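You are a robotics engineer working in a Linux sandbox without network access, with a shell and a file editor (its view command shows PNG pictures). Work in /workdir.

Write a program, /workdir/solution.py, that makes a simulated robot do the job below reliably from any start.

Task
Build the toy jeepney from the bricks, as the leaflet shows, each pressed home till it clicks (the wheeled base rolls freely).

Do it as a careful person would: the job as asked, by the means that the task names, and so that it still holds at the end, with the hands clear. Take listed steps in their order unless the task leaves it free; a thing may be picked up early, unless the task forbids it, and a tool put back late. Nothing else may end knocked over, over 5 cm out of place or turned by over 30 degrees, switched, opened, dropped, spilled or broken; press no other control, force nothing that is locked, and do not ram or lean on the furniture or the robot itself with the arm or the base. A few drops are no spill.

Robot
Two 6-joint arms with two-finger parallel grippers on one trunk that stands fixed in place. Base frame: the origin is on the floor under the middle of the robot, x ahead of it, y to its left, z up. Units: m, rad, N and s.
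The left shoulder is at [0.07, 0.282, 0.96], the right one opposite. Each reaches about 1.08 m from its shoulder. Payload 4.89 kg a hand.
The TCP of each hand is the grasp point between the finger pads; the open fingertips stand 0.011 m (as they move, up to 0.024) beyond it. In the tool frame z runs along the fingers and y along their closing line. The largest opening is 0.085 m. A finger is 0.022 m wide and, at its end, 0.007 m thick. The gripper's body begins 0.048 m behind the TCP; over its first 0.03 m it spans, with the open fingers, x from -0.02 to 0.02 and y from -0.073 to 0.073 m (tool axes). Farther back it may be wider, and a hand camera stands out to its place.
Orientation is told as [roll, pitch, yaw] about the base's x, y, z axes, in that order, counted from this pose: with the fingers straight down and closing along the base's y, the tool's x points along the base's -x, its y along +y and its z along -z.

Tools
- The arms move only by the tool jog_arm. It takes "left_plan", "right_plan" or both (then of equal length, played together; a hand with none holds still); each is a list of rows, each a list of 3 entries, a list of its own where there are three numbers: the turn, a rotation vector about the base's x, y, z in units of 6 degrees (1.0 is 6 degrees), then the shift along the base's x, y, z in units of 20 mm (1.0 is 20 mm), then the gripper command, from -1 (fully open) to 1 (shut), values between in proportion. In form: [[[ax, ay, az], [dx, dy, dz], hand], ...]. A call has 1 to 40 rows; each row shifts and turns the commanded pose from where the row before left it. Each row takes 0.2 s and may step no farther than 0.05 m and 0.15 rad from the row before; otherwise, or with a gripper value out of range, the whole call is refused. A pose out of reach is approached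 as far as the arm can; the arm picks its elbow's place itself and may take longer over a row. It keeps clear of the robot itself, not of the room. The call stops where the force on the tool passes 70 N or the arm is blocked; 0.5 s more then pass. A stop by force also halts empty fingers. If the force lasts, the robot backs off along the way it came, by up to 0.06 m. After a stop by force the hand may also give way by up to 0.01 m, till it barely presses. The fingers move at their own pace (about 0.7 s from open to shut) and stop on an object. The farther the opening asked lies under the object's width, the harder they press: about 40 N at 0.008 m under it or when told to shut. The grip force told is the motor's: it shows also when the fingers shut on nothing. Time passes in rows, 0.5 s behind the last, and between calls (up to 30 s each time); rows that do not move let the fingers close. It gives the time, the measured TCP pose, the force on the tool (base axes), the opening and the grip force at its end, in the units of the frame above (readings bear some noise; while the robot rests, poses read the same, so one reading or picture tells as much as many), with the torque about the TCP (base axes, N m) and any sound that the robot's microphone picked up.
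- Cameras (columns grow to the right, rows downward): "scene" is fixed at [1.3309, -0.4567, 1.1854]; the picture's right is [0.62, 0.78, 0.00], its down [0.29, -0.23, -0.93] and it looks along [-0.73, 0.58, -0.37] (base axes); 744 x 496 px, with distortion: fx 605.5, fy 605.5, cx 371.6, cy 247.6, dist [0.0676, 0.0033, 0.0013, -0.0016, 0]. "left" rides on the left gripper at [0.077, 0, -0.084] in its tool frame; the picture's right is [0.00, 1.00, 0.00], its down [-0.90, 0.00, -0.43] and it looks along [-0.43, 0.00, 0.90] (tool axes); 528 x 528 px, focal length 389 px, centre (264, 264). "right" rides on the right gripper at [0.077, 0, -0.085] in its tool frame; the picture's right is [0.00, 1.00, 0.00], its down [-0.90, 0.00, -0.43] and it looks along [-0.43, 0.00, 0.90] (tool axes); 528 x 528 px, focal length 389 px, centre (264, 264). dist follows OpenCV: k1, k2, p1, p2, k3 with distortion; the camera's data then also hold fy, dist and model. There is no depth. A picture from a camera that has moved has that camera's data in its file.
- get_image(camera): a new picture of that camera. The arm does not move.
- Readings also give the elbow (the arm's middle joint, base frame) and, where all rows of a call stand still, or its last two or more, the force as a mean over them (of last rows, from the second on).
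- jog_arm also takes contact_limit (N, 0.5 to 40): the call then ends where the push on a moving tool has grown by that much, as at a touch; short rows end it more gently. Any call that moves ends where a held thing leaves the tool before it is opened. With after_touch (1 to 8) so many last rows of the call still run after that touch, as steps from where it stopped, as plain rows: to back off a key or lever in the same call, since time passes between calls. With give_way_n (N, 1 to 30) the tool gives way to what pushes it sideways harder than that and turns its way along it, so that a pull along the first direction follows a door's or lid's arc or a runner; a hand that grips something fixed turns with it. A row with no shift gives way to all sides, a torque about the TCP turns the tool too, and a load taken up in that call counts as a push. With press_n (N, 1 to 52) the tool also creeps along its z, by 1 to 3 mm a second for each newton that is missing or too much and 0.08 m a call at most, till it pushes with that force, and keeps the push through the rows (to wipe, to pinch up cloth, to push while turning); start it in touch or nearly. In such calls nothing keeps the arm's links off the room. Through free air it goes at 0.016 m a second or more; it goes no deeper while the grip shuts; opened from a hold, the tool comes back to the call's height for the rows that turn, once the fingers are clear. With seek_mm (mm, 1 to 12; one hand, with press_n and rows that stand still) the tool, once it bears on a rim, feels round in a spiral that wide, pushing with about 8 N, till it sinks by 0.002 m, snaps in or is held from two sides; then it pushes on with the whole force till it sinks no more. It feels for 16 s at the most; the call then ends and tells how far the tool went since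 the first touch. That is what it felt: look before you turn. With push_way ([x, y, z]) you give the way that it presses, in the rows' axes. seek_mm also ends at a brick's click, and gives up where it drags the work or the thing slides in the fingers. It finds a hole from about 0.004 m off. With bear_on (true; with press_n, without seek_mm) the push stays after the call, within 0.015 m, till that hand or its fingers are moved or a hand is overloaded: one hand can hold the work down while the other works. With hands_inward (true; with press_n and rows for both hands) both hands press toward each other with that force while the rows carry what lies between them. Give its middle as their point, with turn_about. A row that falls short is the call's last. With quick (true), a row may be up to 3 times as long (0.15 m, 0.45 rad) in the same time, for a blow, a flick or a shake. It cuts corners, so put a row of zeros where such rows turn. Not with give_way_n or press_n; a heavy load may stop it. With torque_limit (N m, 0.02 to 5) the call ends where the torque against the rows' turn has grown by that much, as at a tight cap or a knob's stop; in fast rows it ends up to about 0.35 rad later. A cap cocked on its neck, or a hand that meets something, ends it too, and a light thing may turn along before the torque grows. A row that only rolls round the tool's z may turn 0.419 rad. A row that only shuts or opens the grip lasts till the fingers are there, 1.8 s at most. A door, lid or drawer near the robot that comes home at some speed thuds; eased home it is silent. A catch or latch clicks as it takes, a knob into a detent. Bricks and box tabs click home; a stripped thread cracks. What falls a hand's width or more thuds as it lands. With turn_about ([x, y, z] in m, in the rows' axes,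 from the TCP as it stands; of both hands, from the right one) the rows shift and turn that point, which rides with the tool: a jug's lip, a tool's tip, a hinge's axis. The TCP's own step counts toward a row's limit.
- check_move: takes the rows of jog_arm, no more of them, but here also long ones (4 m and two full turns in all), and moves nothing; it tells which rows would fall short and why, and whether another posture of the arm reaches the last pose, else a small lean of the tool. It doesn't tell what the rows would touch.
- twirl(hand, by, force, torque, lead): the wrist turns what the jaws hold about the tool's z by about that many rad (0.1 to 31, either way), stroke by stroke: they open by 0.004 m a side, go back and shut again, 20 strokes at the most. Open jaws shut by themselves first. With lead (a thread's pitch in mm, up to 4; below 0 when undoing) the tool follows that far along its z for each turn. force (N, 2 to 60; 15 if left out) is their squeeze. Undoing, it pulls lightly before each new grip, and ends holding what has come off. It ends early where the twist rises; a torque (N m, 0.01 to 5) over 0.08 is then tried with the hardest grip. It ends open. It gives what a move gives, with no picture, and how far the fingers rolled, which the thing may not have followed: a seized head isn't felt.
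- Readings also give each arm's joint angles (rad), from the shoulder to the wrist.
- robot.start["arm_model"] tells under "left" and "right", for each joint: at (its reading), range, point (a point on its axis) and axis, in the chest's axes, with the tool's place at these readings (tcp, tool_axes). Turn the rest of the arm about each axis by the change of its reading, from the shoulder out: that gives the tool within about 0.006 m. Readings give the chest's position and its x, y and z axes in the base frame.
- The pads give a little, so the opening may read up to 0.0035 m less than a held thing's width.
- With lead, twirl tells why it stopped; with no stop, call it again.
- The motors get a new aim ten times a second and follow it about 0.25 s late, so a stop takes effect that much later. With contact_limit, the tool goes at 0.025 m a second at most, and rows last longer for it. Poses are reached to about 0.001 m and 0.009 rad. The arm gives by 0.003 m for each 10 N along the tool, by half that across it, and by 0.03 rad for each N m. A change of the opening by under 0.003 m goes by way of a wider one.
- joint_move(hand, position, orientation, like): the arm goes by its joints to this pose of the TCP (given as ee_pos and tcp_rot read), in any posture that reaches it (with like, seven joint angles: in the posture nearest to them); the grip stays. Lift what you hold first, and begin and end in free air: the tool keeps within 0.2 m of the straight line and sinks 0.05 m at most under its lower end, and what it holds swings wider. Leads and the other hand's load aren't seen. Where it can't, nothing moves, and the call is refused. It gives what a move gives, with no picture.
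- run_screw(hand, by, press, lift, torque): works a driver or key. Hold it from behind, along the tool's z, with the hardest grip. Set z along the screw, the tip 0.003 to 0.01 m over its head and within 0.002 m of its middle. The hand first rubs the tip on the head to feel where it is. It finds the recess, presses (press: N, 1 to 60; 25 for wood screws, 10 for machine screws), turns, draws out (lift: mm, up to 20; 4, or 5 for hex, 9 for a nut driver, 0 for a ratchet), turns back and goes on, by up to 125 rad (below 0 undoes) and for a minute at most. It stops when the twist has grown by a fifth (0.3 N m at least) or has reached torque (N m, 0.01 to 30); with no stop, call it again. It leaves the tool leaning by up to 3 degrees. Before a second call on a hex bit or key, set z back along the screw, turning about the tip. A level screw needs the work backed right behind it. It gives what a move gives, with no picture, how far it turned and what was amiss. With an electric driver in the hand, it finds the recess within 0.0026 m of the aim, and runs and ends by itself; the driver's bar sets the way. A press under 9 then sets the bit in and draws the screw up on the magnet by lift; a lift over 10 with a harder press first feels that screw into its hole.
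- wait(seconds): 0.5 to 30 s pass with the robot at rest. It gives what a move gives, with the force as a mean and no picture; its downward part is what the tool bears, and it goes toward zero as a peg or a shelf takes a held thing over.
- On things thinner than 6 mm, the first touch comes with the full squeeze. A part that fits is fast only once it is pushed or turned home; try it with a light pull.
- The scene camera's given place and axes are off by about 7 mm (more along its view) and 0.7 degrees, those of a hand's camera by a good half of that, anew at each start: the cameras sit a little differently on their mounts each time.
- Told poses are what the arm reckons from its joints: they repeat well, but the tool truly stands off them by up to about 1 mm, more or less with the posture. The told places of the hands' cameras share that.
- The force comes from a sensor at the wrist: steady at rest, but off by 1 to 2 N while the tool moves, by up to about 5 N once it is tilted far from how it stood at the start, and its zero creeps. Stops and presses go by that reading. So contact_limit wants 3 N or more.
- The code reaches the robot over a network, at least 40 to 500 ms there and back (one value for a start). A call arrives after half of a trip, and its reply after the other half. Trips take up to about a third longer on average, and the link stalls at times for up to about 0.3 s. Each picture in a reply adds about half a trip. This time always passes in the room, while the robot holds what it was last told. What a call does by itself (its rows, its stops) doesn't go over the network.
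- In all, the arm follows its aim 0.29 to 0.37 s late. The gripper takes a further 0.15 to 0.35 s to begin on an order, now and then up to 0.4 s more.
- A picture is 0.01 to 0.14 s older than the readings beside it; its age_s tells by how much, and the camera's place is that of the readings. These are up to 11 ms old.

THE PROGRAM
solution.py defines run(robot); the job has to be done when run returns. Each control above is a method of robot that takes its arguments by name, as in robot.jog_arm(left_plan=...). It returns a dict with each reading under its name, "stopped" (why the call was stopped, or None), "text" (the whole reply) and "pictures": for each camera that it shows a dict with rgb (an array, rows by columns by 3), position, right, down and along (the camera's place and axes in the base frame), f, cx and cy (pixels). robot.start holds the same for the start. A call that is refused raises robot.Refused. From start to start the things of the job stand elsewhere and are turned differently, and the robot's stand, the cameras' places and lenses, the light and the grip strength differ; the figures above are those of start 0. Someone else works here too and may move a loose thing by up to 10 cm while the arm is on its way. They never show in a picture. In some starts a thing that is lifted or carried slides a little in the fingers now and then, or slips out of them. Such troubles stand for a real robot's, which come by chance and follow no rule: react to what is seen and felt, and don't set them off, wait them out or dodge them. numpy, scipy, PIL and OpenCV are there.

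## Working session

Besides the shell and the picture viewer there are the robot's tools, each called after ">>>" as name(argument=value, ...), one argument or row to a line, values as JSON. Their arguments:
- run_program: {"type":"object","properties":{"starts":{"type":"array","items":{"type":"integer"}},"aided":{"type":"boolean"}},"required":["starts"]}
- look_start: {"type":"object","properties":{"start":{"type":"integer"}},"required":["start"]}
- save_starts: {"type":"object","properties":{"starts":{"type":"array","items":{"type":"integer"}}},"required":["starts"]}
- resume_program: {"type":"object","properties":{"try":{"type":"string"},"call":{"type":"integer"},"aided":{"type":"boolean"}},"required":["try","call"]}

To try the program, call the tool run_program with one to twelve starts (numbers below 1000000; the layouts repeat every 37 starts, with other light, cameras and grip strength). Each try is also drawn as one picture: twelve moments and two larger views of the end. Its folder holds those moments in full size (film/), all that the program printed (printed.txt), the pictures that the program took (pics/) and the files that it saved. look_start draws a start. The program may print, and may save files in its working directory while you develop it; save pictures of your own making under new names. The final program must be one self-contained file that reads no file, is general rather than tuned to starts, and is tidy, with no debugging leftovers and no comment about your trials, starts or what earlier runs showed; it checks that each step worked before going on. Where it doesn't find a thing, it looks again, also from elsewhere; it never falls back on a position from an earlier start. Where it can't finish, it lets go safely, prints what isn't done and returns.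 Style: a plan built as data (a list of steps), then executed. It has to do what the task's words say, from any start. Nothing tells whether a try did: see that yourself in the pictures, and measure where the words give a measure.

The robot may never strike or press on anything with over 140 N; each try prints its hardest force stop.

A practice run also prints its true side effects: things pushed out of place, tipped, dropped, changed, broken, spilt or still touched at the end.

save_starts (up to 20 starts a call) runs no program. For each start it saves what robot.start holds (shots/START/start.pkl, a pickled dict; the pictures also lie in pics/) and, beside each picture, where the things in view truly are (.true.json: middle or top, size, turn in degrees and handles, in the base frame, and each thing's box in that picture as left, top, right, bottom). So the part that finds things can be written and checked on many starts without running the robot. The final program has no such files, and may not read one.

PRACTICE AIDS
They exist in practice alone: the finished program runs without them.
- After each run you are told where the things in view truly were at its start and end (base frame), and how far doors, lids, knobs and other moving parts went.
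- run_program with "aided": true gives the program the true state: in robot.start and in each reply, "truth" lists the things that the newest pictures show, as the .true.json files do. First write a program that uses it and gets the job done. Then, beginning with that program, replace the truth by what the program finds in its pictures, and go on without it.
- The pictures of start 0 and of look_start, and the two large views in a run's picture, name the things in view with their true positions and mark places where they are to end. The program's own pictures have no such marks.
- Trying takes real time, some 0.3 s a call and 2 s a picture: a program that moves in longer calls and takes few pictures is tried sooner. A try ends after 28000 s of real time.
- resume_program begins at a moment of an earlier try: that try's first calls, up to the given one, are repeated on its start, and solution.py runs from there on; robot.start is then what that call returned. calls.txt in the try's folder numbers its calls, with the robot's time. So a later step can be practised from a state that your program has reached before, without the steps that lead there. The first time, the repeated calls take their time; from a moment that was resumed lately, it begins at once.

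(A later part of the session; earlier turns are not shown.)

```bash
cd /workdir && cat src/45_hand.py src/55_find.py src/60_plan.py
```

```text
class Hand:
    """One arm with its gripper and camera; keeps track of the pose it was last told."""

    def __init__(self, robot, side, clicks):
        self.robot, self.side, self.clicks = robot, side, clicks
        self.arm = Kinematics(robot.start, side)
        self.reading = robot.start
        self.aim = self.pose
        self.opening = MAX_OPENING
        self.told_mount = inverse(self.pose) @ camera_pose(robot.start["pictures"][side])
        self.mount = np.eye(4)
        self.doubt = 0.005
        self.mat_colour = None
        self.held = self.hold = self.held_width = None

    def read(self, name):
        return np.array(self.reading[f"{self.side}_{name}"], float)

    @property
    def pose(self):
        T = pose(self.read("ee_pos"))
        T[:3, :3] = Rotation.from_euler("xyz", self.read("tcp_rot")).as_matrix()
        return T @ DOWN

    @property
    def width(self):
        return float(self.read("gripper_width"))

    @property
    def force(self):
        has_mean = f"{self.side}_mean force" in self.reading
        return self.read("mean force" if has_mean else "ft_force")

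    @property
    def load(self):
        """Points on the held body, in the tool frame."""
        return apply(self.hold, self.held.shape.points[::3]) if self.held else np.zeros((0, 3))

    def listen(self, reply):
        sounds = [line for line in reply.get("text", "").splitlines() if line.startswith("heard")]
        self.clicks.extend(line for line in sounds if "click" in line)
        return reply

    def follow(self, poses, opening=None, **options):
        """Takes the tool through the poses, one a row; returns why it stopped short, or None."""
        if opening is not None:
            self.opening = float(np.clip(opening, 0, MAX_OPENING))
        grip = 1 - 2 * self.opening / MAX_OPENING
        for first in range(0, len(poses), 40):
            chain = [self.aim] + list(poses[first:first + 40])
            rows = [[(rotvec_of(b @ inverse(a)) / np.radians(6)).tolist(),
                     ((b[:3, 3] - a[:3, 3]) / 0.02).tolist(), grip] for a, b in itertools.pairwise(chain)]
            try:
                self.reading = self.listen(self.robot.jog_arm(**{f"{self.side}_plan": rows}, **options))
            except self.robot.Refused as refusal:
                raise Trouble(f"a move was refused ({refusal})") from refusal
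            stopped = self.reading["stopped"]
            self.aim = self.pose if stopped else chain[-1]
            heard(self, options) #D
            if self.held and (self.width < self.held_width - 0.004 or "left the tool" in (stopped or "")):
                raise Trouble(f"the {self.held.shape.name} slipped")
            if stopped:
                return stopped
        shift, turn = separation(self.aim, self.pose)
        if shift > 0.002 or turn > 0.015 or "press_n" in options:
            self.aim = self.pose
        else:
            self.aim = shifted(self.aim, 0.4 * (self.pose - self.aim)[:3, 3])
        return None

    def line(self, T, step=0.04, **options):
        return self.follow(self.arm.path(self.aim, T, step) + [T], **options)

    def line_up(self, T, point):
        """Brings this point of the tool over where it is at T; the joints stick, so that may take some nudges."""
        self.line(T)
        for tolerance in np.linspace(0.00028, 0.0005, 7):
            gap = (apply(T, point) - apply(self.pose, point)) * [1, 1, 0]
            if np.linalg.norm(gap) < tolerance:
                break
            self.follow([shifted(self.aim, 0.7 * gap)])
        log("  lined up", (1000 * gap).round(2).tolist(), "tol %.2f" % (1000 * tolerance)) #D

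    def rise(self, height, step=0.02, **options):
        return self.line(shifted(self.aim, height * Z_AXIS), step, **options)

    def rest(self, rows=1, **options):
        return self.follow([self.aim] * rows, **options)

    def picture(self):
        self.reading = self.listen(self.robot.get_image(camera=self.side))
        return View(self, self.reading["pictures"][self.side])


# ---------------------------------------------------------------- finding the parts

COARSE = (("outline", 0.008), ("outline", 0.004), ("outline", 0.003))
FINE = (("outline", 0.002), ("edges", 0.0015), ("edges", 0.001), ("edges", 0.0007))
LEVEL = (0.02, 0.02, 0.0003, 0.002, 0.002, 0.5)
STIFF = (0.02, 0.02, 0.002, 0.08, 0.08, 0.5)
LOOSE = (0.01, 0.01, 0.005, 0.3, 0.3, 0.3)
FAIR_SCORE, SURE_SCORE = 1.1, 1.35
POOR_SUPPORT, FAIR_SUPPORT, CAR_SUPPORT, GOOD_SUPPORT = 0.38, 0.45, 0.54, 0.7


def evidence(view, colour, room, known):
    """The view's map of a colour, blank where the fingers, the leaflet or known bodies account for the picture."""
    image = view.colour(colour) * view.free
    if set(colour.split()) & set(GREY_LIGHTNESS):
        image[(view.outline([room.leaflet_corners]) > 0) & (image > 0)] = 0
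    known = [member for body in known for member in body.members]
    for other in {body.shape.colour for body in known}:
        covered = view.outline([apply(body.pose, corners) for body in known for corners in body.shape.hulls
                                if body.shape.colour == other and view.shows(body, 150)])
        image[(cv2.dilate(covered, np.ones((5, 5))) > 0) & (view.colour(other) > -0.3)] = 0
    return image


def overlap(body, images):
    """The share of the body's outline and of the colour round it that the two have in common."""
    common = differing = 0
    for view, image in images.items():
        if view.shows(body):
            scale = view.focal / np.linalg.norm(body.middle - view.camera[:3, 3])
            rim = int(0.008 * scale)
            pixels = view.project(apply(body.pose, body.shape.corners))
            (left, top), (right, bottom) = np.clip([pixels.min(axis=0) - rim, pixels.max(axis=0) + rim + 1],
                                                   0, len(image)).astype(int)
            if right > left and bottom > top:
                patch = image[top:bottom, left:right]
                mask = view.outline([apply(body.pose, c) for c in body.shape.hulls])[top:bottom, left:right]
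                inside = patch[mask > 0]
                around = patch[cv2.dilate(mask, np.ones((2 * rim + 1,) * 2)) > mask]
                common += inside.clip(0).sum() / scale
                differing += (around.clip(0).sum() - inside.clip(None, 0).sum()) / scale
    return common / (common + differing + 1e-3)


def edge_support(body, views, hiders):
    """For each visible edge point of the body, how well it lies on an edge in the picture."""
    support = [np.zeros(1)]
    for view in views:
        if view.shows(body):
            seen = Sighting(body, view, hiders, fine=view.is_close(body))
            reach = max(0.0006 * seen.scale, 1.0)
            if seen.match_edges(reach):
                support.append(seen.weights * np.exp(-0.5 * (seen.offsets / reach) ** 2))
    return np.concatenate(support)


def track(body, view, belief, hiders, twists):
    """Follows a body that may have shifted by about one of the twists; returns how well it then lies on the picture."""
    hiders = [other for other in hiders if other is not body]

    def attempt(twist, stages):
        trial = Body(body.shape, belief.pose)
        nudge(trial, (np.reshape(twist, (2, 3)) @ belief.frame[:3, :3].T).ravel())
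        fit({trial: Belief(trial.pose, belief.spreads, belief.frame)}, [view], stages, hiders)
        trial.score = edge_support(trial, [view], hiders).mean()
        return trial

    best = attempt(np.zeros(6), FINE[1:])
    if best.score < GOOD_SUPPORT:
        trials = [attempt(sign * np.array(twist), stages) for twist in twists for sign in (1, -1)
                  for stages in (FINE[1:], COARSE + FINE)]
        best = max([best] + [trial for trial in trials if trial.score > best.score + 0.04], key=lambda b: b.score)
    body.pose = best.pose
    return best.score


def spots(images, size, low, high):
    """Places in the box from low to high where the views agree on a blob of this size, best first."""
    step = 0.004
    grid = np.stack(np.meshgrid(*map(np.arange, low, high, (step, step, 0.008)), indexing="ij"), -1)
    total, count = np.zeros(grid.shape[:3]), np.zeros(grid.shape[:3])
    for view, image in images.items():
        value, seen = view.lookup(image, view.project(grid))
        total += seen * np.where(value > 0, np.sqrt(value.clip(0)), value / 2)
        count += seen & (value != 0)
    votes = (total / (count + 0.7)).clip(0) ** 2
    blob = [ndimage.gaussian_filter(votes, (k * size / step, k * size / step, 0.5), mode="nearest") for k in (1, 2.5)]
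    blob = blob[0] - 0.8 * blob[1]
    peaks = np.argwhere((blob == ndimage.maximum_filter(blob, (7, 7, 99))) & (blob > 0.03))
    for i, j, k in sorted(peaks, key=lambda peak: -blob[tuple(peak)]):
        layer = ndimage.gaussian_filter(votes[..., k], 1)
        regions = ndimage.label(layer > 0.4 * layer[i, j])[0]
        cells = grid[..., k, :][regions == regions[i, j]]
        yield cells[np.linalg.norm(cells - grid[i, j, k], axis=1) < 0.1].mean(axis=0), grid[i, j, k]


def resting_poses(shape):
    """The ways the shape can lie, each as a list of its turns about the vertical."""
    tumbles = [(0, 0, 0)]
    if BASE.colour not in shape.colour:
        tumbles += [(2, 0, 0), (1, 0, 0)] + [(0, 1, 0)] * (shape.turns < 4) + [(-1, 0, 0), (0, -1, 0)] * (shape.turns < 2)
    for tumble in tumbles:
        span = 2 * np.pi / (1 if 1 in np.abs(tumble) else shape.turns)
        rest = pose(rotvec=np.multiply(tumble, np.pi / 2)) @ pose(-shape.middle)
        rest[2, 3] -= apply(rest, shape.corners)[:, 2].min()
        yield [flat(0, 0, 0, yaw) @ rest for yaw in np.arange(0, span - 0.01, np.pi / 10)]


def refine(body, images, room, known):
    """Fits all six freedoms of the body, lays it level if that is how it rests, and rates the result."""
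    fit({body: Belief(body.pose, LOOSE)}, images, FINE, known)
    if body.shape is ROUND and tilt_of(body.pose) > 0.7:
        body.pose = body.pose @ flat(0, 0, 0, np.arctan2(body.pose[2, 1], body.pose[2, 0]))
    lean = lean_of(body.pose)
    level = Body(body.shape, body.pose)
    nudge(level, np.r_[0, 0, 0, lean])
    corners = apply(level.pose, body.shape.corners)
    margins = room.mat_margin(corners)
    gap = (MAT_Z if margins.max() > 0.003 else TABLE_Z) - corners[:, 2].min()
    astride = margins.min() < 0.003 and margins.max() > -0.003
    if np.linalg.norm(lean) < (0.04 if astride else 0.2) and abs(gap) < (0.002 if astride else 0.006):
        body.pose = shifted(level.pose, gap * Z_AXIS)
        fit({body: Belief(body.pose, LEVEL)}, images, FINE[1:], known)
    support = edge_support(body, images, known)
    body.score = overlap(body, images) + support.mean()
    return body.score + 0.25 * np.log(len(support)) + 0.05 * body.pose[2, 2] - min(40 * room.misfit(body), 0.25)


def shortlist(bodies, count, spread):
    """The best few upright and the best few tumbled guesses for each shape."""
    bodies = sorted(bodies, key=lambda body: -body.score)
    groups = {}
    for body in bodies:
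        if body.score >= bodies[0].score - spread:
            groups.setdefault((body.shape, body.pose[2, 2] > 0.7), []).append(body)
    return [body for group in groups.values() for body in group[:count]]


def identify(places, shapes, images, room, known):
    """The shape and pose that best explain the blob at these places."""
    images = dict(sorted(((view, image) for view, image in images.items()
                          if view.lookup(view.free, view.project(places[0]))[1]),
                         key=lambda item: np.linalg.norm(item[0].camera[:3, 3] - places[0]))[:4])
    sight = sum(unit(places[0] - view.camera[:3, 3]) for view in images) - 1e-3 * Z_AXIS

    def toward(spot, point):
        """The level shift that takes the point onto the line of sight through the spot."""
        return spot + sight * (point[2] - spot[2]) / sight[2] - point

    def rated(shape, T):
        return Body(shape, T, overlap(Body(shape, T), images) + 0.04 * T[2, 2])

    guesses = []
    for spot in places[:1 + (np.linalg.norm(places[0] - places[-1]) > 0.008)]:
        low = spot * [1, 1, 0] + (MAT_Z + 0.01) * Z_AXIS
        raised = spot[2] > MAT_Z + DECK_H + 0.008 and BASE.colour not in shapes[0].colour
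        floors = [pose(spot - 0.01 * Z_AXIS)] if raised else room.floors(low + toward(spot, low))
        for floor, shape in itertools.product(floors, shapes):
            for turns in resting_poses(shape):
                bodies = [rated(shape, shifted(floor @ T, toward(spot, apply(floor @ T, shape.middle)))) for T in turns]
                scores = np.array([body.score for body in bodies])
                peaks = np.flatnonzero(scores == ndimage.maximum_filter1d(scores, 3, mode="wrap"))
                guesses += [bodies[k] for k in peaks[np.argsort(-scores[peaks])[:4]]]
    fitted = []
    for body in shortlist(guesses, 7, 0.3):
        fit({body: Belief(body.pose, STIFF)}, images, COARSE, known)
        fitted.append(max((rated(body.shape, body.pose @ pose((hop, 0, 0))) for hop in (0, PITCH, -PITCH)),
                          key=lambda body: body.score))
    best = max(shortlist(fitted, 4, 0.15), key=lambda body: refine(body, images, room, known))
    refine(best, images, room, known)
    return best


def detect(views, wanted, room, low, high):
    """Adds to the room what the views show, in the box from low to high, in the colours of the wanted shapes."""
    found = []
    for colour in dict.fromkeys(shape.colour for shape in wanted):
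        shapes = [shape for shape in dict.fromkeys(SHAPES + wanted) if shape.colour == colour]
        size = min(np.sqrt(shape.size[0] * shape.size[1]) for shape in shapes) / 3
        count = sum(shape.colour == colour for shape in wanted)
        sure, tried = 0, []
        while sure < count and len(tried) < count + 4:
            images = {view: evidence(view, colour, room, room.bodies) for view in views}
            places = next((places for places in spots(images, size, low, high) if room.may_hold_part(places[0])
                           and all(np.linalg.norm(places[1] - other) > 0.012 for other in tried)), None)
            if places is None:
                break
            tried.append(places[1])
            body = identify(places, shapes, images, room, room.bodies)
            if body.score > FAIR_SCORE and all(np.linalg.norm(body.middle - b.middle) > 0.012 for b in room.bodies):
                found.append(body)
                room.bodies.append(body)
                sure += body.score > SURE_SCORE
    return found


# ---------------------------------------------------------------- the leaflet's plan

@dataclass(frozen=True)
class Grip:
    """How a part is held while it is pressed on, in the part's own axes."""
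    heading: float
    width: float
    tip_height: float
    aside: float = 0.0

    def tools(self):
        """The tool's pose on the part, with the camera on the one side and on the other."""
        position = (0, self.aside, self.tip_height + tip_length(self.width))
        return [hand_down(position, self.heading + flip) for flip in (0, np.pi)]


def by_ends(shape, tip_height=0.007, aside=0.0):
    return Grip(np.pi / 2, shape.size[0], tip_height, aside)


def by_sides(shape, tip_height=0.007):
    return Grip(0.0, shape.size[1], tip_height)


BY_STUDS = Grip(0.0, PITCH + 2 * STUD_R, PLATE_H - 0.0004)


@dataclass(frozen=True)
class Step:
    """One part: the studs it covers, its height over the deck and its grips.

    away points from its neighbour, and bearing from its middle to the studs that carry it.  gentle is for
    a grip in which a finger would wedge between the neighbour's studs if the part were pressed home in it.
    """
    shape: Shape
    columns: tuple
    rows: tuple
    level: float
    grips: tuple
    away: tuple = (0, 0)
    bearing: tuple = (0, 0)
    gentle: bool = False

    @property
    def slot(self):
        crosswise = np.ptp(self.rows) > np.ptp(self.columns)
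        return flat((np.mean(self.columns) - 3.5) * PITCH, (np.mean(self.rows) - 1.5) * PITCH,
                    DECK_H + self.level, crosswise * np.pi / 2)

    @property
    def studs(self):
        return (np.ptp(self.columns) + 1) * (np.ptp(self.rows) + 1)

    @property
    def force(self):
        """The hardest press that the part's studs can need; more could tip the car and shoot it away."""
        return min(2 + 6 * self.studs, 45)


# Columns run from the rear (0) to the front (7), rows from the right (0) to the left (3).
ROOF = 3 * BRICK_H + PLATE_H
PLAN = [
    Step(RED_LONG, (0, 3), (0, 1), 0, (by_ends(RED_LONG), by_sides(RED_LONG))),
    Step(RED_LONG, (0, 3), (2, 3), 0, (by_ends(RED_LONG),), away=(0, 1)),
    Step(BLUE_LONG, (4, 5), (0, 3), 0, (by_ends(BLUE_LONG),), away=(1, 0)),
    Step(GREEN_SQUARE, (6, 7), (1, 2), 0, (by_sides(GREEN_SQUARE),), away=(1, 0)),
    Step(ROUND, (7, 7), (0, 0), 0, (by_ends(ROUND, aside=-0.005),), away=(0, -1)),
    Step(ROUND, (7, 7), (3, 3), 0, (by_ends(ROUND, aside=0.005),), away=(0, 1)),
    Step(SLOPE, (6, 7), (1, 2), BRICK_H, (by_sides(SLOPE),)),
    Step(WINDOW, (0, 3), (0, 0), BRICK_H, (by_ends(WINDOW, 0.014),)),
    Step(WINDOW, (0, 3), (3, 3), BRICK_H, (by_ends(WINDOW, 0.014),)),
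    Step(WINDOW, (5, 5), (0, 3), BRICK_H, (by_ends(WINDOW, 0.014),), away=(-1, 0)),
    Step(PLATE, (0, 5), (0, 1), 3 * BRICK_H, (BY_STUDS,), bearing=(0.002, -0.002)),
    Step(PLATE, (0, 5), (2, 3), 3 * BRICK_H, (BY_STUDS,), away=(0, 1), bearing=(0.002, 0.002), gentle=True),
    Step(ORANGE_SQUARE, (1, 2), (1, 2), ROOF, (by_sides(ORANGE_SQUARE), by_ends(ORANGE_SQUARE))),
    Step(RED_SHORT, (5, 5), (1, 2), ROOF, (by_ends(RED_SHORT),)),
]


def car_shape(steps):
    """The base with the parts of these steps on it."""
    members = [(BASE, np.eye(4))] + [(step.shape, step.slot) for step in steps]
    height = max(T[2, 3] + shape.size[2] for shape, T in members)
    car = Shape("jeepney", " ".join(dict.fromkeys(shape.colour for shape, _ in members)), (*BASE.size[:2], height), 1)
    for shape, T in members:
        car.add_shape(shape, T)
    car.members = members
    return car


FINISHED = car_shape(PLAN)
```

```bash
cd /workdir && cat src/65_grasp.py src/70_scout.py
```

```text
# ---------------------------------------------------------------- choosing hands and grips

CARRY_Z = MAT_Z + 0.052
GROUND_GAP = 0.0013
SPARE_OPENINGS = (0.016, 0.010, 0.005)
PITCHES = np.radians([0, 15, -15, 25, -25, 32, -32, 38, -38, 44, -44, 50, -50, 56, -56])
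PAD = np.stack(np.meshgrid(np.linspace(-0.011, 0.011, 12), [0], np.linspace(-0.026, 0, 14)), -1).reshape(-1, 3)


@dataclass
class Move:
    """Takes a body from start to goal (None: its place on the car), with the tool at this pose on it."""
    hand: Hand
    body: Body
    start: np.ndarray
    tool: np.ndarray
    width: float
    opening: float
    cost: float
    goal: np.ndarray = None


def way_up(T):
    """The steepest direction in which open fingers can leave what stands between them."""
    return unit(Z_AXIS - T[:3, 1] * T[2, 1])


def tumble_rank(T):
    """0 for a part that stands upright, 1 for one on its side, 2 for one on its studs."""
    return round(tilt_of(T) / (np.pi / 2))


def closing_lines(shape, P):
    """The level directions in which the fingers can close on a shape at P, each with its width there."""
    R, size = P[:3, :3], shape.size
    if shape is ROUND and tumble_rank(P) == 1:
        lines = [(unit(np.cross(R[:, 2], Z_AXIS)), size[0]), (R[:, 2], size[2] + STUD_H)]
    elif shape is ROUND:
        lines = [(R @ (np.cos(a), np.sin(a), 0), size[0]) for a in np.arange(12) * np.pi / 12]
    else:
        lines = zip(R.T, size + (0, 0, STUD_H))
    return [(axis, width) for axis, width in lines if abs(axis[2]) < 0.6 and width < 0.07]


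class Planner:
    """Works out the next move that brings a part toward its place."""

    def __init__(self, room, hands, car):
        self.room, self.hands, self.car = room, hands, car

    def reaches(self, hand, T, stretch=MAX_STRETCH - 0.003, roll=MAX_ROLL - 0.04):
        _, needed_stretch, needed_roll, _ = hand.arm.solve(T)
        return (needed_stretch < stretch and abs(needed_roll) < roll
                and all(self.room.arm_fits(hand, shifted(T, height * way_up(T)), 0.002) for height in (0, 0.05)))

    def opening_for(self, hand, T, width, body):
        """The widest useful opening with which the fingers can come down to T round the body, or None."""
        if self.reaches(hand, T) and self.room.ground_gap(apply(T, finger_points(width))) > 0.6 * GROUND_GAP:
            for spare in SPARE_OPENINGS:
                points = apply(T, finger_points(width + spare))
                if all(self.room.ground_gap(points + height * way_up(T)) > 0.0003
                       and self.room.body_gap(points + height * way_up(T), [body]) > 0.002
                       for height in (0, 0.012, 0.03)):
                    return width + spare
        return None

    def mounts(self, step, car_pose):
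        """The hands and grips with which the step's part can be pressed on, as (hand, tool, width, cost)."""
        found = []
        for hand, (rank, grip) in itertools.product(self.hands, enumerate(step.grips)):
            for tool in grip.tools():
                T = car_pose @ step.slot @ tool
                if self.reaches(hand, T, 0.785, 2.8):
                    camera_side = (step.slot @ tool)[:2, 0] @ step.away
                    found.append((hand, tool, grip.width, rank + hand.arm.solve(T)[1] - 0.25 * camera_side))
        return found

    def direct(self, body, P, mounts):
        """The best move that takes the body from P straight to the car, or None."""
        moves = []
        for turn, (hand, tool, width, cost) in itertools.product(range(body.shape.turns), mounts):
            start = P @ flat(0, 0, 0, 2 * np.pi * turn / body.shape.turns)
            opening = tumble_rank(start) == 0 and self.opening_for(hand, start @ tool, width, body)
            if opening:
                moves.append(Move(hand, body, start, tool, width, opening,
                                  cost + self.strain(hand, start @ tool, opening - width)))
        return min(moves, key=lambda move: move.cost, default=None)

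    def strain(self, hand, T, spare):
        _, stretch, roll, _ = hand.arm.solve(T)
        return 0.05 * abs(roll) + max(abs(roll) - 2.7, 0) + 12 * max(stretch - 0.76, 0) - 70 * spare

    def grip_at(self, shape, P, lie, axis, width, pitch, skimp):
        """The tool's pose for closing along axis on a shape at P, and how much of the pads then touches it.

        The fingers keep clear of the ground, also once the shape is turned as in lie.  With skimp
        they take it by the near end.
        """
        up, later_up = unit(Z_AXIS - axis * axis[2]), P[:3, :3] @ lie[2, :3]
        along = np.cross(axis, up)
        T = np.eye(4)
        T[:3, :3] = np.c_[-along, axis, -up] @ pose(rotvec=(0, pitch, 0))[:3, :3]
        corners, middle = apply(P, shape.corners), apply(P, shape.middle)
        middle = middle - skimp * np.sign(along @ T[:3, 2]) * min(0.3 * np.ptp(corners @ along), 0.02) * along
        T[:3, 3] = middle + max(corners[:, 2].max() - 0.03 - middle[2], 0) * up - T[:3, 2] * (tip_length(width) - 0.008)
        for centring in (1, 1, 0):
            T = shifted(T, max(GROUND_GAP - self.room.ground_gap(apply(T, finger_points(width))), 0) * up)
            sunk = (corners @ later_up).min() - (apply(T, finger_points(width)) @ later_up).min()
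            T = shifted(T, max(GROUND_GAP + sunk, 0) * later_up)
            pad = apply(T, PAD + tip_length(width) * Z_AXIS)
            touching = box_distance(pad, P @ pose(shape.middle), shape.size / 2) < 0
            if touching.sum() < 6:
                return None, 0
            T = shifted(T, centring * along * (along @ (middle - pad[touching].mean(axis=0))))
        return T, touching.sum()

    def loose_grips(self, body, P, rank):
        """The ways to take the body up at P and turn it to this tumble rank; each goal tells how it then lies."""
        for (axis, width), sign, quarters in itertools.product(closing_lines(body.shape, P), (1, -1), (0, 1, -1)):
            lie = levelled(turned(P, quarters * np.pi / 2 * sign * axis))
            if tumble_rank(lie) != rank or (quarters and rank == tumble_rank(P)):
                continue
            for pitch, skimp in itertools.product(PITCHES[np.abs(PITCHES + quarters * np.pi / 2) < 1.03], (0, 1)):
                if skimp and (abs(pitch) < 0.6 or quarters or body.shape is ROUND):
                    continue
                T, contact = self.grip_at(body.shape, P, lie, sign * axis, width, pitch, skimp)
                for hand in self.hands if contact else ():
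                    opening = self.opening_for(hand, T, width, body)
                    if opening:
                        cost = pitch ** 2 + (pitch + quarters * np.pi / 2) ** 2 + 10 / contact + 0.2 * skimp
                        yield Move(hand, body, P, inverse(P) @ T, width, opening,
                                   cost + self.strain(hand, T, opening - width), lie)

    def free_spots(self, body, shun):
        """Places on the mat with room for the body, the handiest first."""
        radius = np.linalg.norm(body.shape.size[:2]) / 2
        grid = apply(self.room.mat, np.stack(np.meshgrid(np.arange(-0.28, 0.29, 0.02), np.arange(-0.14, 0.15, 0.02),
                                                         [MAT_SIZE[2] + 0.005]), -1).reshape(-1, 3))
        gaps = np.min([box_distance(grid, *box) for box in [self.room.leaflet_box] + [
            box for other in self.room.bodies if other is not body for box in other.boxes]], axis=0) - radius
        reach = np.min([np.linalg.norm(grid - hand.arm.origin, axis=1) for hand in self.hands], axis=0)
        cost = (np.linalg.norm(grid - body.middle, axis=1) + 3 * np.maximum(reach - 0.8, 0)
                - 8 * np.minimum(gaps, 0.03) - 4 * np.minimum(self.room.mat_margin(grid) - radius, 0.04))
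        usable = (gaps > -0.3 * radius) & (self.room.mat_margin(grid) > 0.6 * radius + 0.015)
        for point in shun:
            usable &= np.linalg.norm(grid - point, axis=1) > radius + 0.07
        chosen = []
        for spot in grid[usable][np.argsort(cost[usable])]:
            if all(np.linalg.norm(spot - other) > 0.035 for other in chosen):
                chosen.append(spot)
        return np.reshape(chosen, (-1, 3))

    def set_downs(self, move, spot):
        """The poses in which the move can leave its body standing free at the spot, the least turned first."""
        body = move.body
        for yaw in sorted(np.arange(-8, 8) * np.pi / 8, key=abs):
            P = turned(move.goal, yaw * Z_AXIS)
            P = shifted(P, np.r_[(spot - apply(P, body.shape.middle))[:2], MAT_Z - apply(P, body.shape.corners)[:, 2].min()])
            if self.reaches(move.hand, P @ move.tool, 0.80, 2.9):
                points = apply(P, body.shape.points[::5])
                if (self.room.mat_margin(points).min() > 0.012 and self.room.body_gap(points, [body]) > 0.012
                        and self.opening_for(move.hand, P @ move.tool, move.width + 0.004, body)):
                    yield P

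    def relay(self, body, rank, suits, shun=()):
        """The best move that sets the body down on the mat, with this tumble rank, at a pose that suits; or None."""
        moves = sorted(self.loose_grips(body, body.pose, rank), key=lambda move: move.cost)[:8]
        tries = 0
        for spots in np.split(self.free_spots(body, shun), [2, 6, 15]):
            for move, spot in itertools.product(moves, spots):
                for goal in self.set_downs(move, spot):
                    if suits(goal):
                        move.goal = goal
                        return move
                    tries += 1
                    if tries > 400:
                        return None
        return None

    def clearing(self, body, near, possible):
        """A move that takes away a loose body near the point, so that something becomes possible; or None."""
        others = sorted((other for other in self.room.bodies if other not in (body, self.car)),
                        key=lambda other: np.linalg.norm(other.middle - near))
        for count, other in enumerate(others[:6]):
            with self.room.supposing(others[:count + 1]):
                if not possible():
                    continue

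            def helps(P):
                with self.room.supposing(others[:count + 1], [Body(other.shape, P)]):
                    return possible()

            return self.relay(other, tumble_rank(other.pose), helps, [near, self.car.middle])
        return None

    def site_suits(self, P, steps):
        """Whether a car at P stands level, and the hands can press on the parts of all these steps."""
        margins, drift = self.room.mat_margin(apply(P, WHEELS)), 0.005 + 0.001 * len(steps)
        return ((margins.min() > drift or margins.max() < -drift) and tilt_of(P) < 0.03
                and all(self.mounts(step, P) for step in steps))

    def for_car(self, steps):
        """A move toward having the car where these steps can be built on it, or None."""
        def move():
            return self.relay(self.car, 0, lambda P: self.site_suits(P, steps))

        return move() or self.clearing(self.car, self.car.middle, move)

    def for_later(self):
        """A move that takes a part out of the way before the growing car shuts it in, or None."""
        for body in self.room.bodies:
            def within_reach(P):
                with self.room.supposing(self.room.bodies, [Body(FINISHED, self.car.pose)]):
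                    return next(self.loose_grips(body, P, tumble_rank(P)), None)

            if 0 < np.linalg.norm(body.middle - self.car.middle) < 0.2 and not within_reach(body.pose):
                return self.relay(body, tumble_rank(body.pose), within_reach)
        return None

    def for_part(self, body, step):
        """A move toward having the body in the step's place, or None."""
        def free_mounts():
            return [(hand, tool, width, cost) for hand, tool, width, cost in self.mounts(step, self.car.pose)
                    if self.room.body_gap(apply(self.car.pose @ step.slot @ tool, finger_points(width + 0.008)),
                                          [self.car, body]) > 0.003]

        def goes_on(P):
            """Whether the body can go on from P: to the car, or at least to standing more upright."""
            return (next(self.loose_grips(body, P, tumble_rank(P) - 1), None) if tumble_rank(P)
                    else self.direct(body, P, mounts))

        mounts, rank = free_mounts(), tumble_rank(body.pose)
        if not mounts:
            return self.clearing(body, apply(self.car.pose, step.slot[:3, 3]), free_mounts)
        return (self.direct(body, body.pose, mounts) or rank and self.relay(body, rank - 1, goes_on)
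                or self.relay(body, rank, goes_on)
                or self.clearing(body, body.middle, lambda: next(self.loose_grips(body, body.pose, rank), None)))


# ---------------------------------------------------------------- looking round

OVERVIEW = {"left": (((0.45, 0.25, 1.10), 0.0), ((0.65, 0.10, 1.10), 0.87)),
            "right": (((0.50, -0.05, 1.10), 0.52), ((0.78, -0.12, 1.08), 0.35))}
PARKED = {"left": hand_down((0.36, 0.48, 1.27)), "right": hand_down((0.36, -0.48, 1.27))}
# Places to look at, in the mat's axes, and from how far.
SWEEPS = (([(x, 0) for x in (-0.3, -0.1, 0.1, 0.3)], 0.38),
          (list(itertools.product((-0.4, -0.2, 0, 0.2, 0.4), (-0.14, 0.1))), 0.27))


class Scout:
    """Moves the hands through free air, takes pictures and keeps the room up to date."""

    def __init__(self, robot):
        self.clicks = []
        self.hands = [Hand(robot, side, self.clicks) for side in PARKED]
        self.room = self.car = None

    def hands_near(self, point):
        return sorted(self.hands, key=lambda hand: np.linalg.norm(point[:2] - hand.arm.origin[:2]))

    def park(self, hand):
        if separation(hand.aim, PARKED[hand.side])[0] > 0.02:
            self.travel(hand, PARKED[hand.side])

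    def travel(self, hand, goal, opening=None):
        """Takes the tool to the goal round everything known, with the other hand out of the way."""
        points = np.vstack([finger_points(hand.width), finger_points(opening or hand.width), hand.load])
        poses = self.room.route(hand, hand.aim, goal, points, 0.025 if hand.held else 0.04)
        if poses is None:
            raise Trouble("there is no free way for the arm")
        for other in self.hands:
            if other is not hand and goal is not PARKED[hand.side]:
                self.park(other)
        stopped = hand.follow(poses + [goal], opening)
        if stopped or separation(hand.pose, goal)[0] > 0.006:
            if separation(hand.pose, goal)[0] > 0.006 and goal is not PARKED[hand.side]:
                self.room.barred.append((hand, goal))
            raise Trouble("the arm did not arrive")

    def look(self, hand, target, distance, count, earlier=()):
        """Pictures of the target from steep directions that differ from each other and from earlier views."""
        options, views = list(self.room.viewpoints(hand, target, distance)) if count > 0 else [], []

        def merit(option):
            T, sight = option
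            novelty = min([np.linalg.norm(sight - unit(target - view.camera[:3, 3])) for view in [*earlier, *views]]
                          + [0.6])
            return 2 * novelty - sight[2] - 0.1 * abs(hand.arm.solve(T)[2] - hand.arm.solve(hand.aim)[2])

        while options and len(views) < count:
            options.sort(key=merit)
            with contextlib.suppress(Trouble):
                self.travel(hand, options.pop()[0], MAX_OPENING)
                views.append(hand.picture())
        return views

    def views_of(self, target, distance, count, earlier=()):
        """Pictures of the target by the nearer hand; failing that by the other one, or from farther off."""
        views = []
        for farther, hand in itertools.product((0, 0.06, 0.13), self.hands_near(target)):
            views += self.look(hand, target, distance + farther, count - len(views), [*earlier, *views])
        return views

    def sweep(self, places, distance, earlier=()):
        """Two pictures of each of these places, given in the mat's axes."""
        targets = [apply(self.room.mat, (x, y, 0.01)) for x, y in places]
        return [view for target in sorted(targets, key=lambda target: -target[1])
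                for view in self.views_of(target, distance, 2, earlier)]

    def search(self, views, shapes):
        corners = apply(self.room.mat, corners_of((-0.5, -0.32, 0.006), (0.5, 0.3, 0.04)))
        return detect(views, shapes, self.room, corners.min(axis=0), corners.max(axis=0))

    def seek(self, shape, near=None, also=()):
        """Finds and inspects one more body of this shape: near the point where it was, or anywhere on the table."""
        log("seek", shape.name, near) #D
        wanted, views = [shape, *also], []

        def best_of(found):
            log("  found", [(b.shape.name, round(float(b.score), 2), against_truth(b, views[-1])) for b in found]) #D
            closer = (self.inspect(body) for body in sorted(found, key=lambda body: -body.score)
                      if body.shape.colour == shape.colour)
            return next((body for body in closer if body and body.shape is shape), None)

        for distance in (0.3, 0.24) if near is not None else ():
            target = np.r_[near[:2], MAT_Z + 0.02]
            views += self.views_of(target, distance, 3, views)
            on_car = self.car in self.room.bodies and np.linalg.norm(target - self.car.middle) < 0.13
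            height = 0.02 + (self.car.shape.size[2] if on_car else 0)
            found = best_of(detect(views, [shape], self.room, target - (0.15, 0.15, 0.023), target + (0.15, 0.15, height)))
            if found:
                return found
        for places, distance in SWEEPS:
            views += self.sweep(places, distance, views)
            found = best_of(self.search(views, wanted))
            if found:
                return found
        raise Trouble(f"the {shape.name} is nowhere to be seen")

    def inspect(self, body):
        """Looks at the body from close by; returns what stands there now, or None."""
        room, colour = self.room, body.shape.colour
        shapes = [shape for shape in SHAPES if shape.colour == colour] or [body.shape]
        views, best = [], body
        for count in (2, 1):
            views += self.views_of(body.middle, 0.17 + 0.2 * (body.shape.size[2] - 0.02), count, views)
            with room.supposing([body]):
                images = {view: evidence(view, colour, room, room.bodies) for view in views}
                options = [Body(best.shape, best.pose), identify([body.middle], shapes, images, room, room.bodies)]
                best = max(options, key=lambda option: refine(option, images, room, room.bodies))
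            log("inspect", views[-1].number, best.shape.name, [round(float(o.score), 2) for o in options], against_truth(best, views[-1])) #D
            if not 0.9 < best.score < SURE_SCORE + 0.1:
                break
        room.bodies.remove(body)
        if best.score < FAIR_SCORE:
            return None
        room.bodies.append(best)
        return best

    def find_car(self):
        """Makes sure of where the car stands; a part that lay on it is taken to have gone along."""
        before = self.car.pose
        car = self.car in self.room.bodies and self.inspect(self.car) or self.seek(self.car.shape, self.car.middle)
        self.room.bodies = [body for body in self.room.bodies if body is car or body.shape is not car.shape]
        self.car = car
        for body in self.room.bodies:
            if body is not car and box_distance(body.middle, before @ pose((0, 0, 0.08)), (0.064, 0.032, 0.045)) < 0:
                body.pose = car.pose @ inverse(before) @ body.pose

    def find_room(self):
        """Finds the mat and the leaflet from high above."""
        views = []
        for hand in self.hands:
            hand.line(hand_down((*hand.aim[:2, 3], 1.11)))
        for hand in reversed(self.hands):
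            for other in self.hands:
                if other is not hand:
                    other.line(PARKED[other.side])
            for position, yaw in OVERVIEW[hand.side]:
                hand.line(hand_down(position, yaw))
                views.append(hand.picture())
        mat = find_mat(views)[1]
        self.room = Room(mat, find_leaflet(views, mat)[1])
        for hand in self.hands:
            hand.mat_colour = colour_of_mat([view for view in views if view.hand is hand], mat)
        return views

    def calibrate(self, base):
        """Sets the mounts of both cameras right on the base; returns the pictures taken for it."""
        views = [view for hand in reversed(self.hands) for view in self.look(hand, base.middle, 0.19, 4)]
        on_mat = self.room.mat_margin(apply(base.pose, BASE.corners)).min() > 0.005
        if on_mat:
            base.pose = flat(*base.pose[:2, 3], MAT_Z, yaw_of(base.pose))
        return views, Belief(base.pose, LEVEL if on_mat else STIFF)

    def survey(self):
        """Finds the base, sets the cameras right on it, and then finds the other parts."""
        views = self.find_room()
        views += self.sweep(*SWEEPS[0])
        room = self.room
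        base = max(self.search(views, [BASE]), key=lambda body: body.score, default=None) or self.seek(BASE)
        room.bodies = [base]
        close, belief = self.calibrate(base)
        fit({base: belief}, close + views, COARSE + 2 * FINE, (), self.hands)
        log("calibrated", [round(edge_support(base, [v], []).mean(), 2).item() for v in close]) #D
        for hand in self.hands:
            hand.doubt = 0.002
        self.search(views, [step.shape for step in PLAN])
        fit({body: Belief(body.pose, LEVEL if np.abs(body.pose[2, :3]).max() > 0.9999 else STIFF)
             for body in room.bodies if body.score > SURE_SCORE or body is base},
            close + views, FINE, room.bodies, self.hands)
        self.car = base
```

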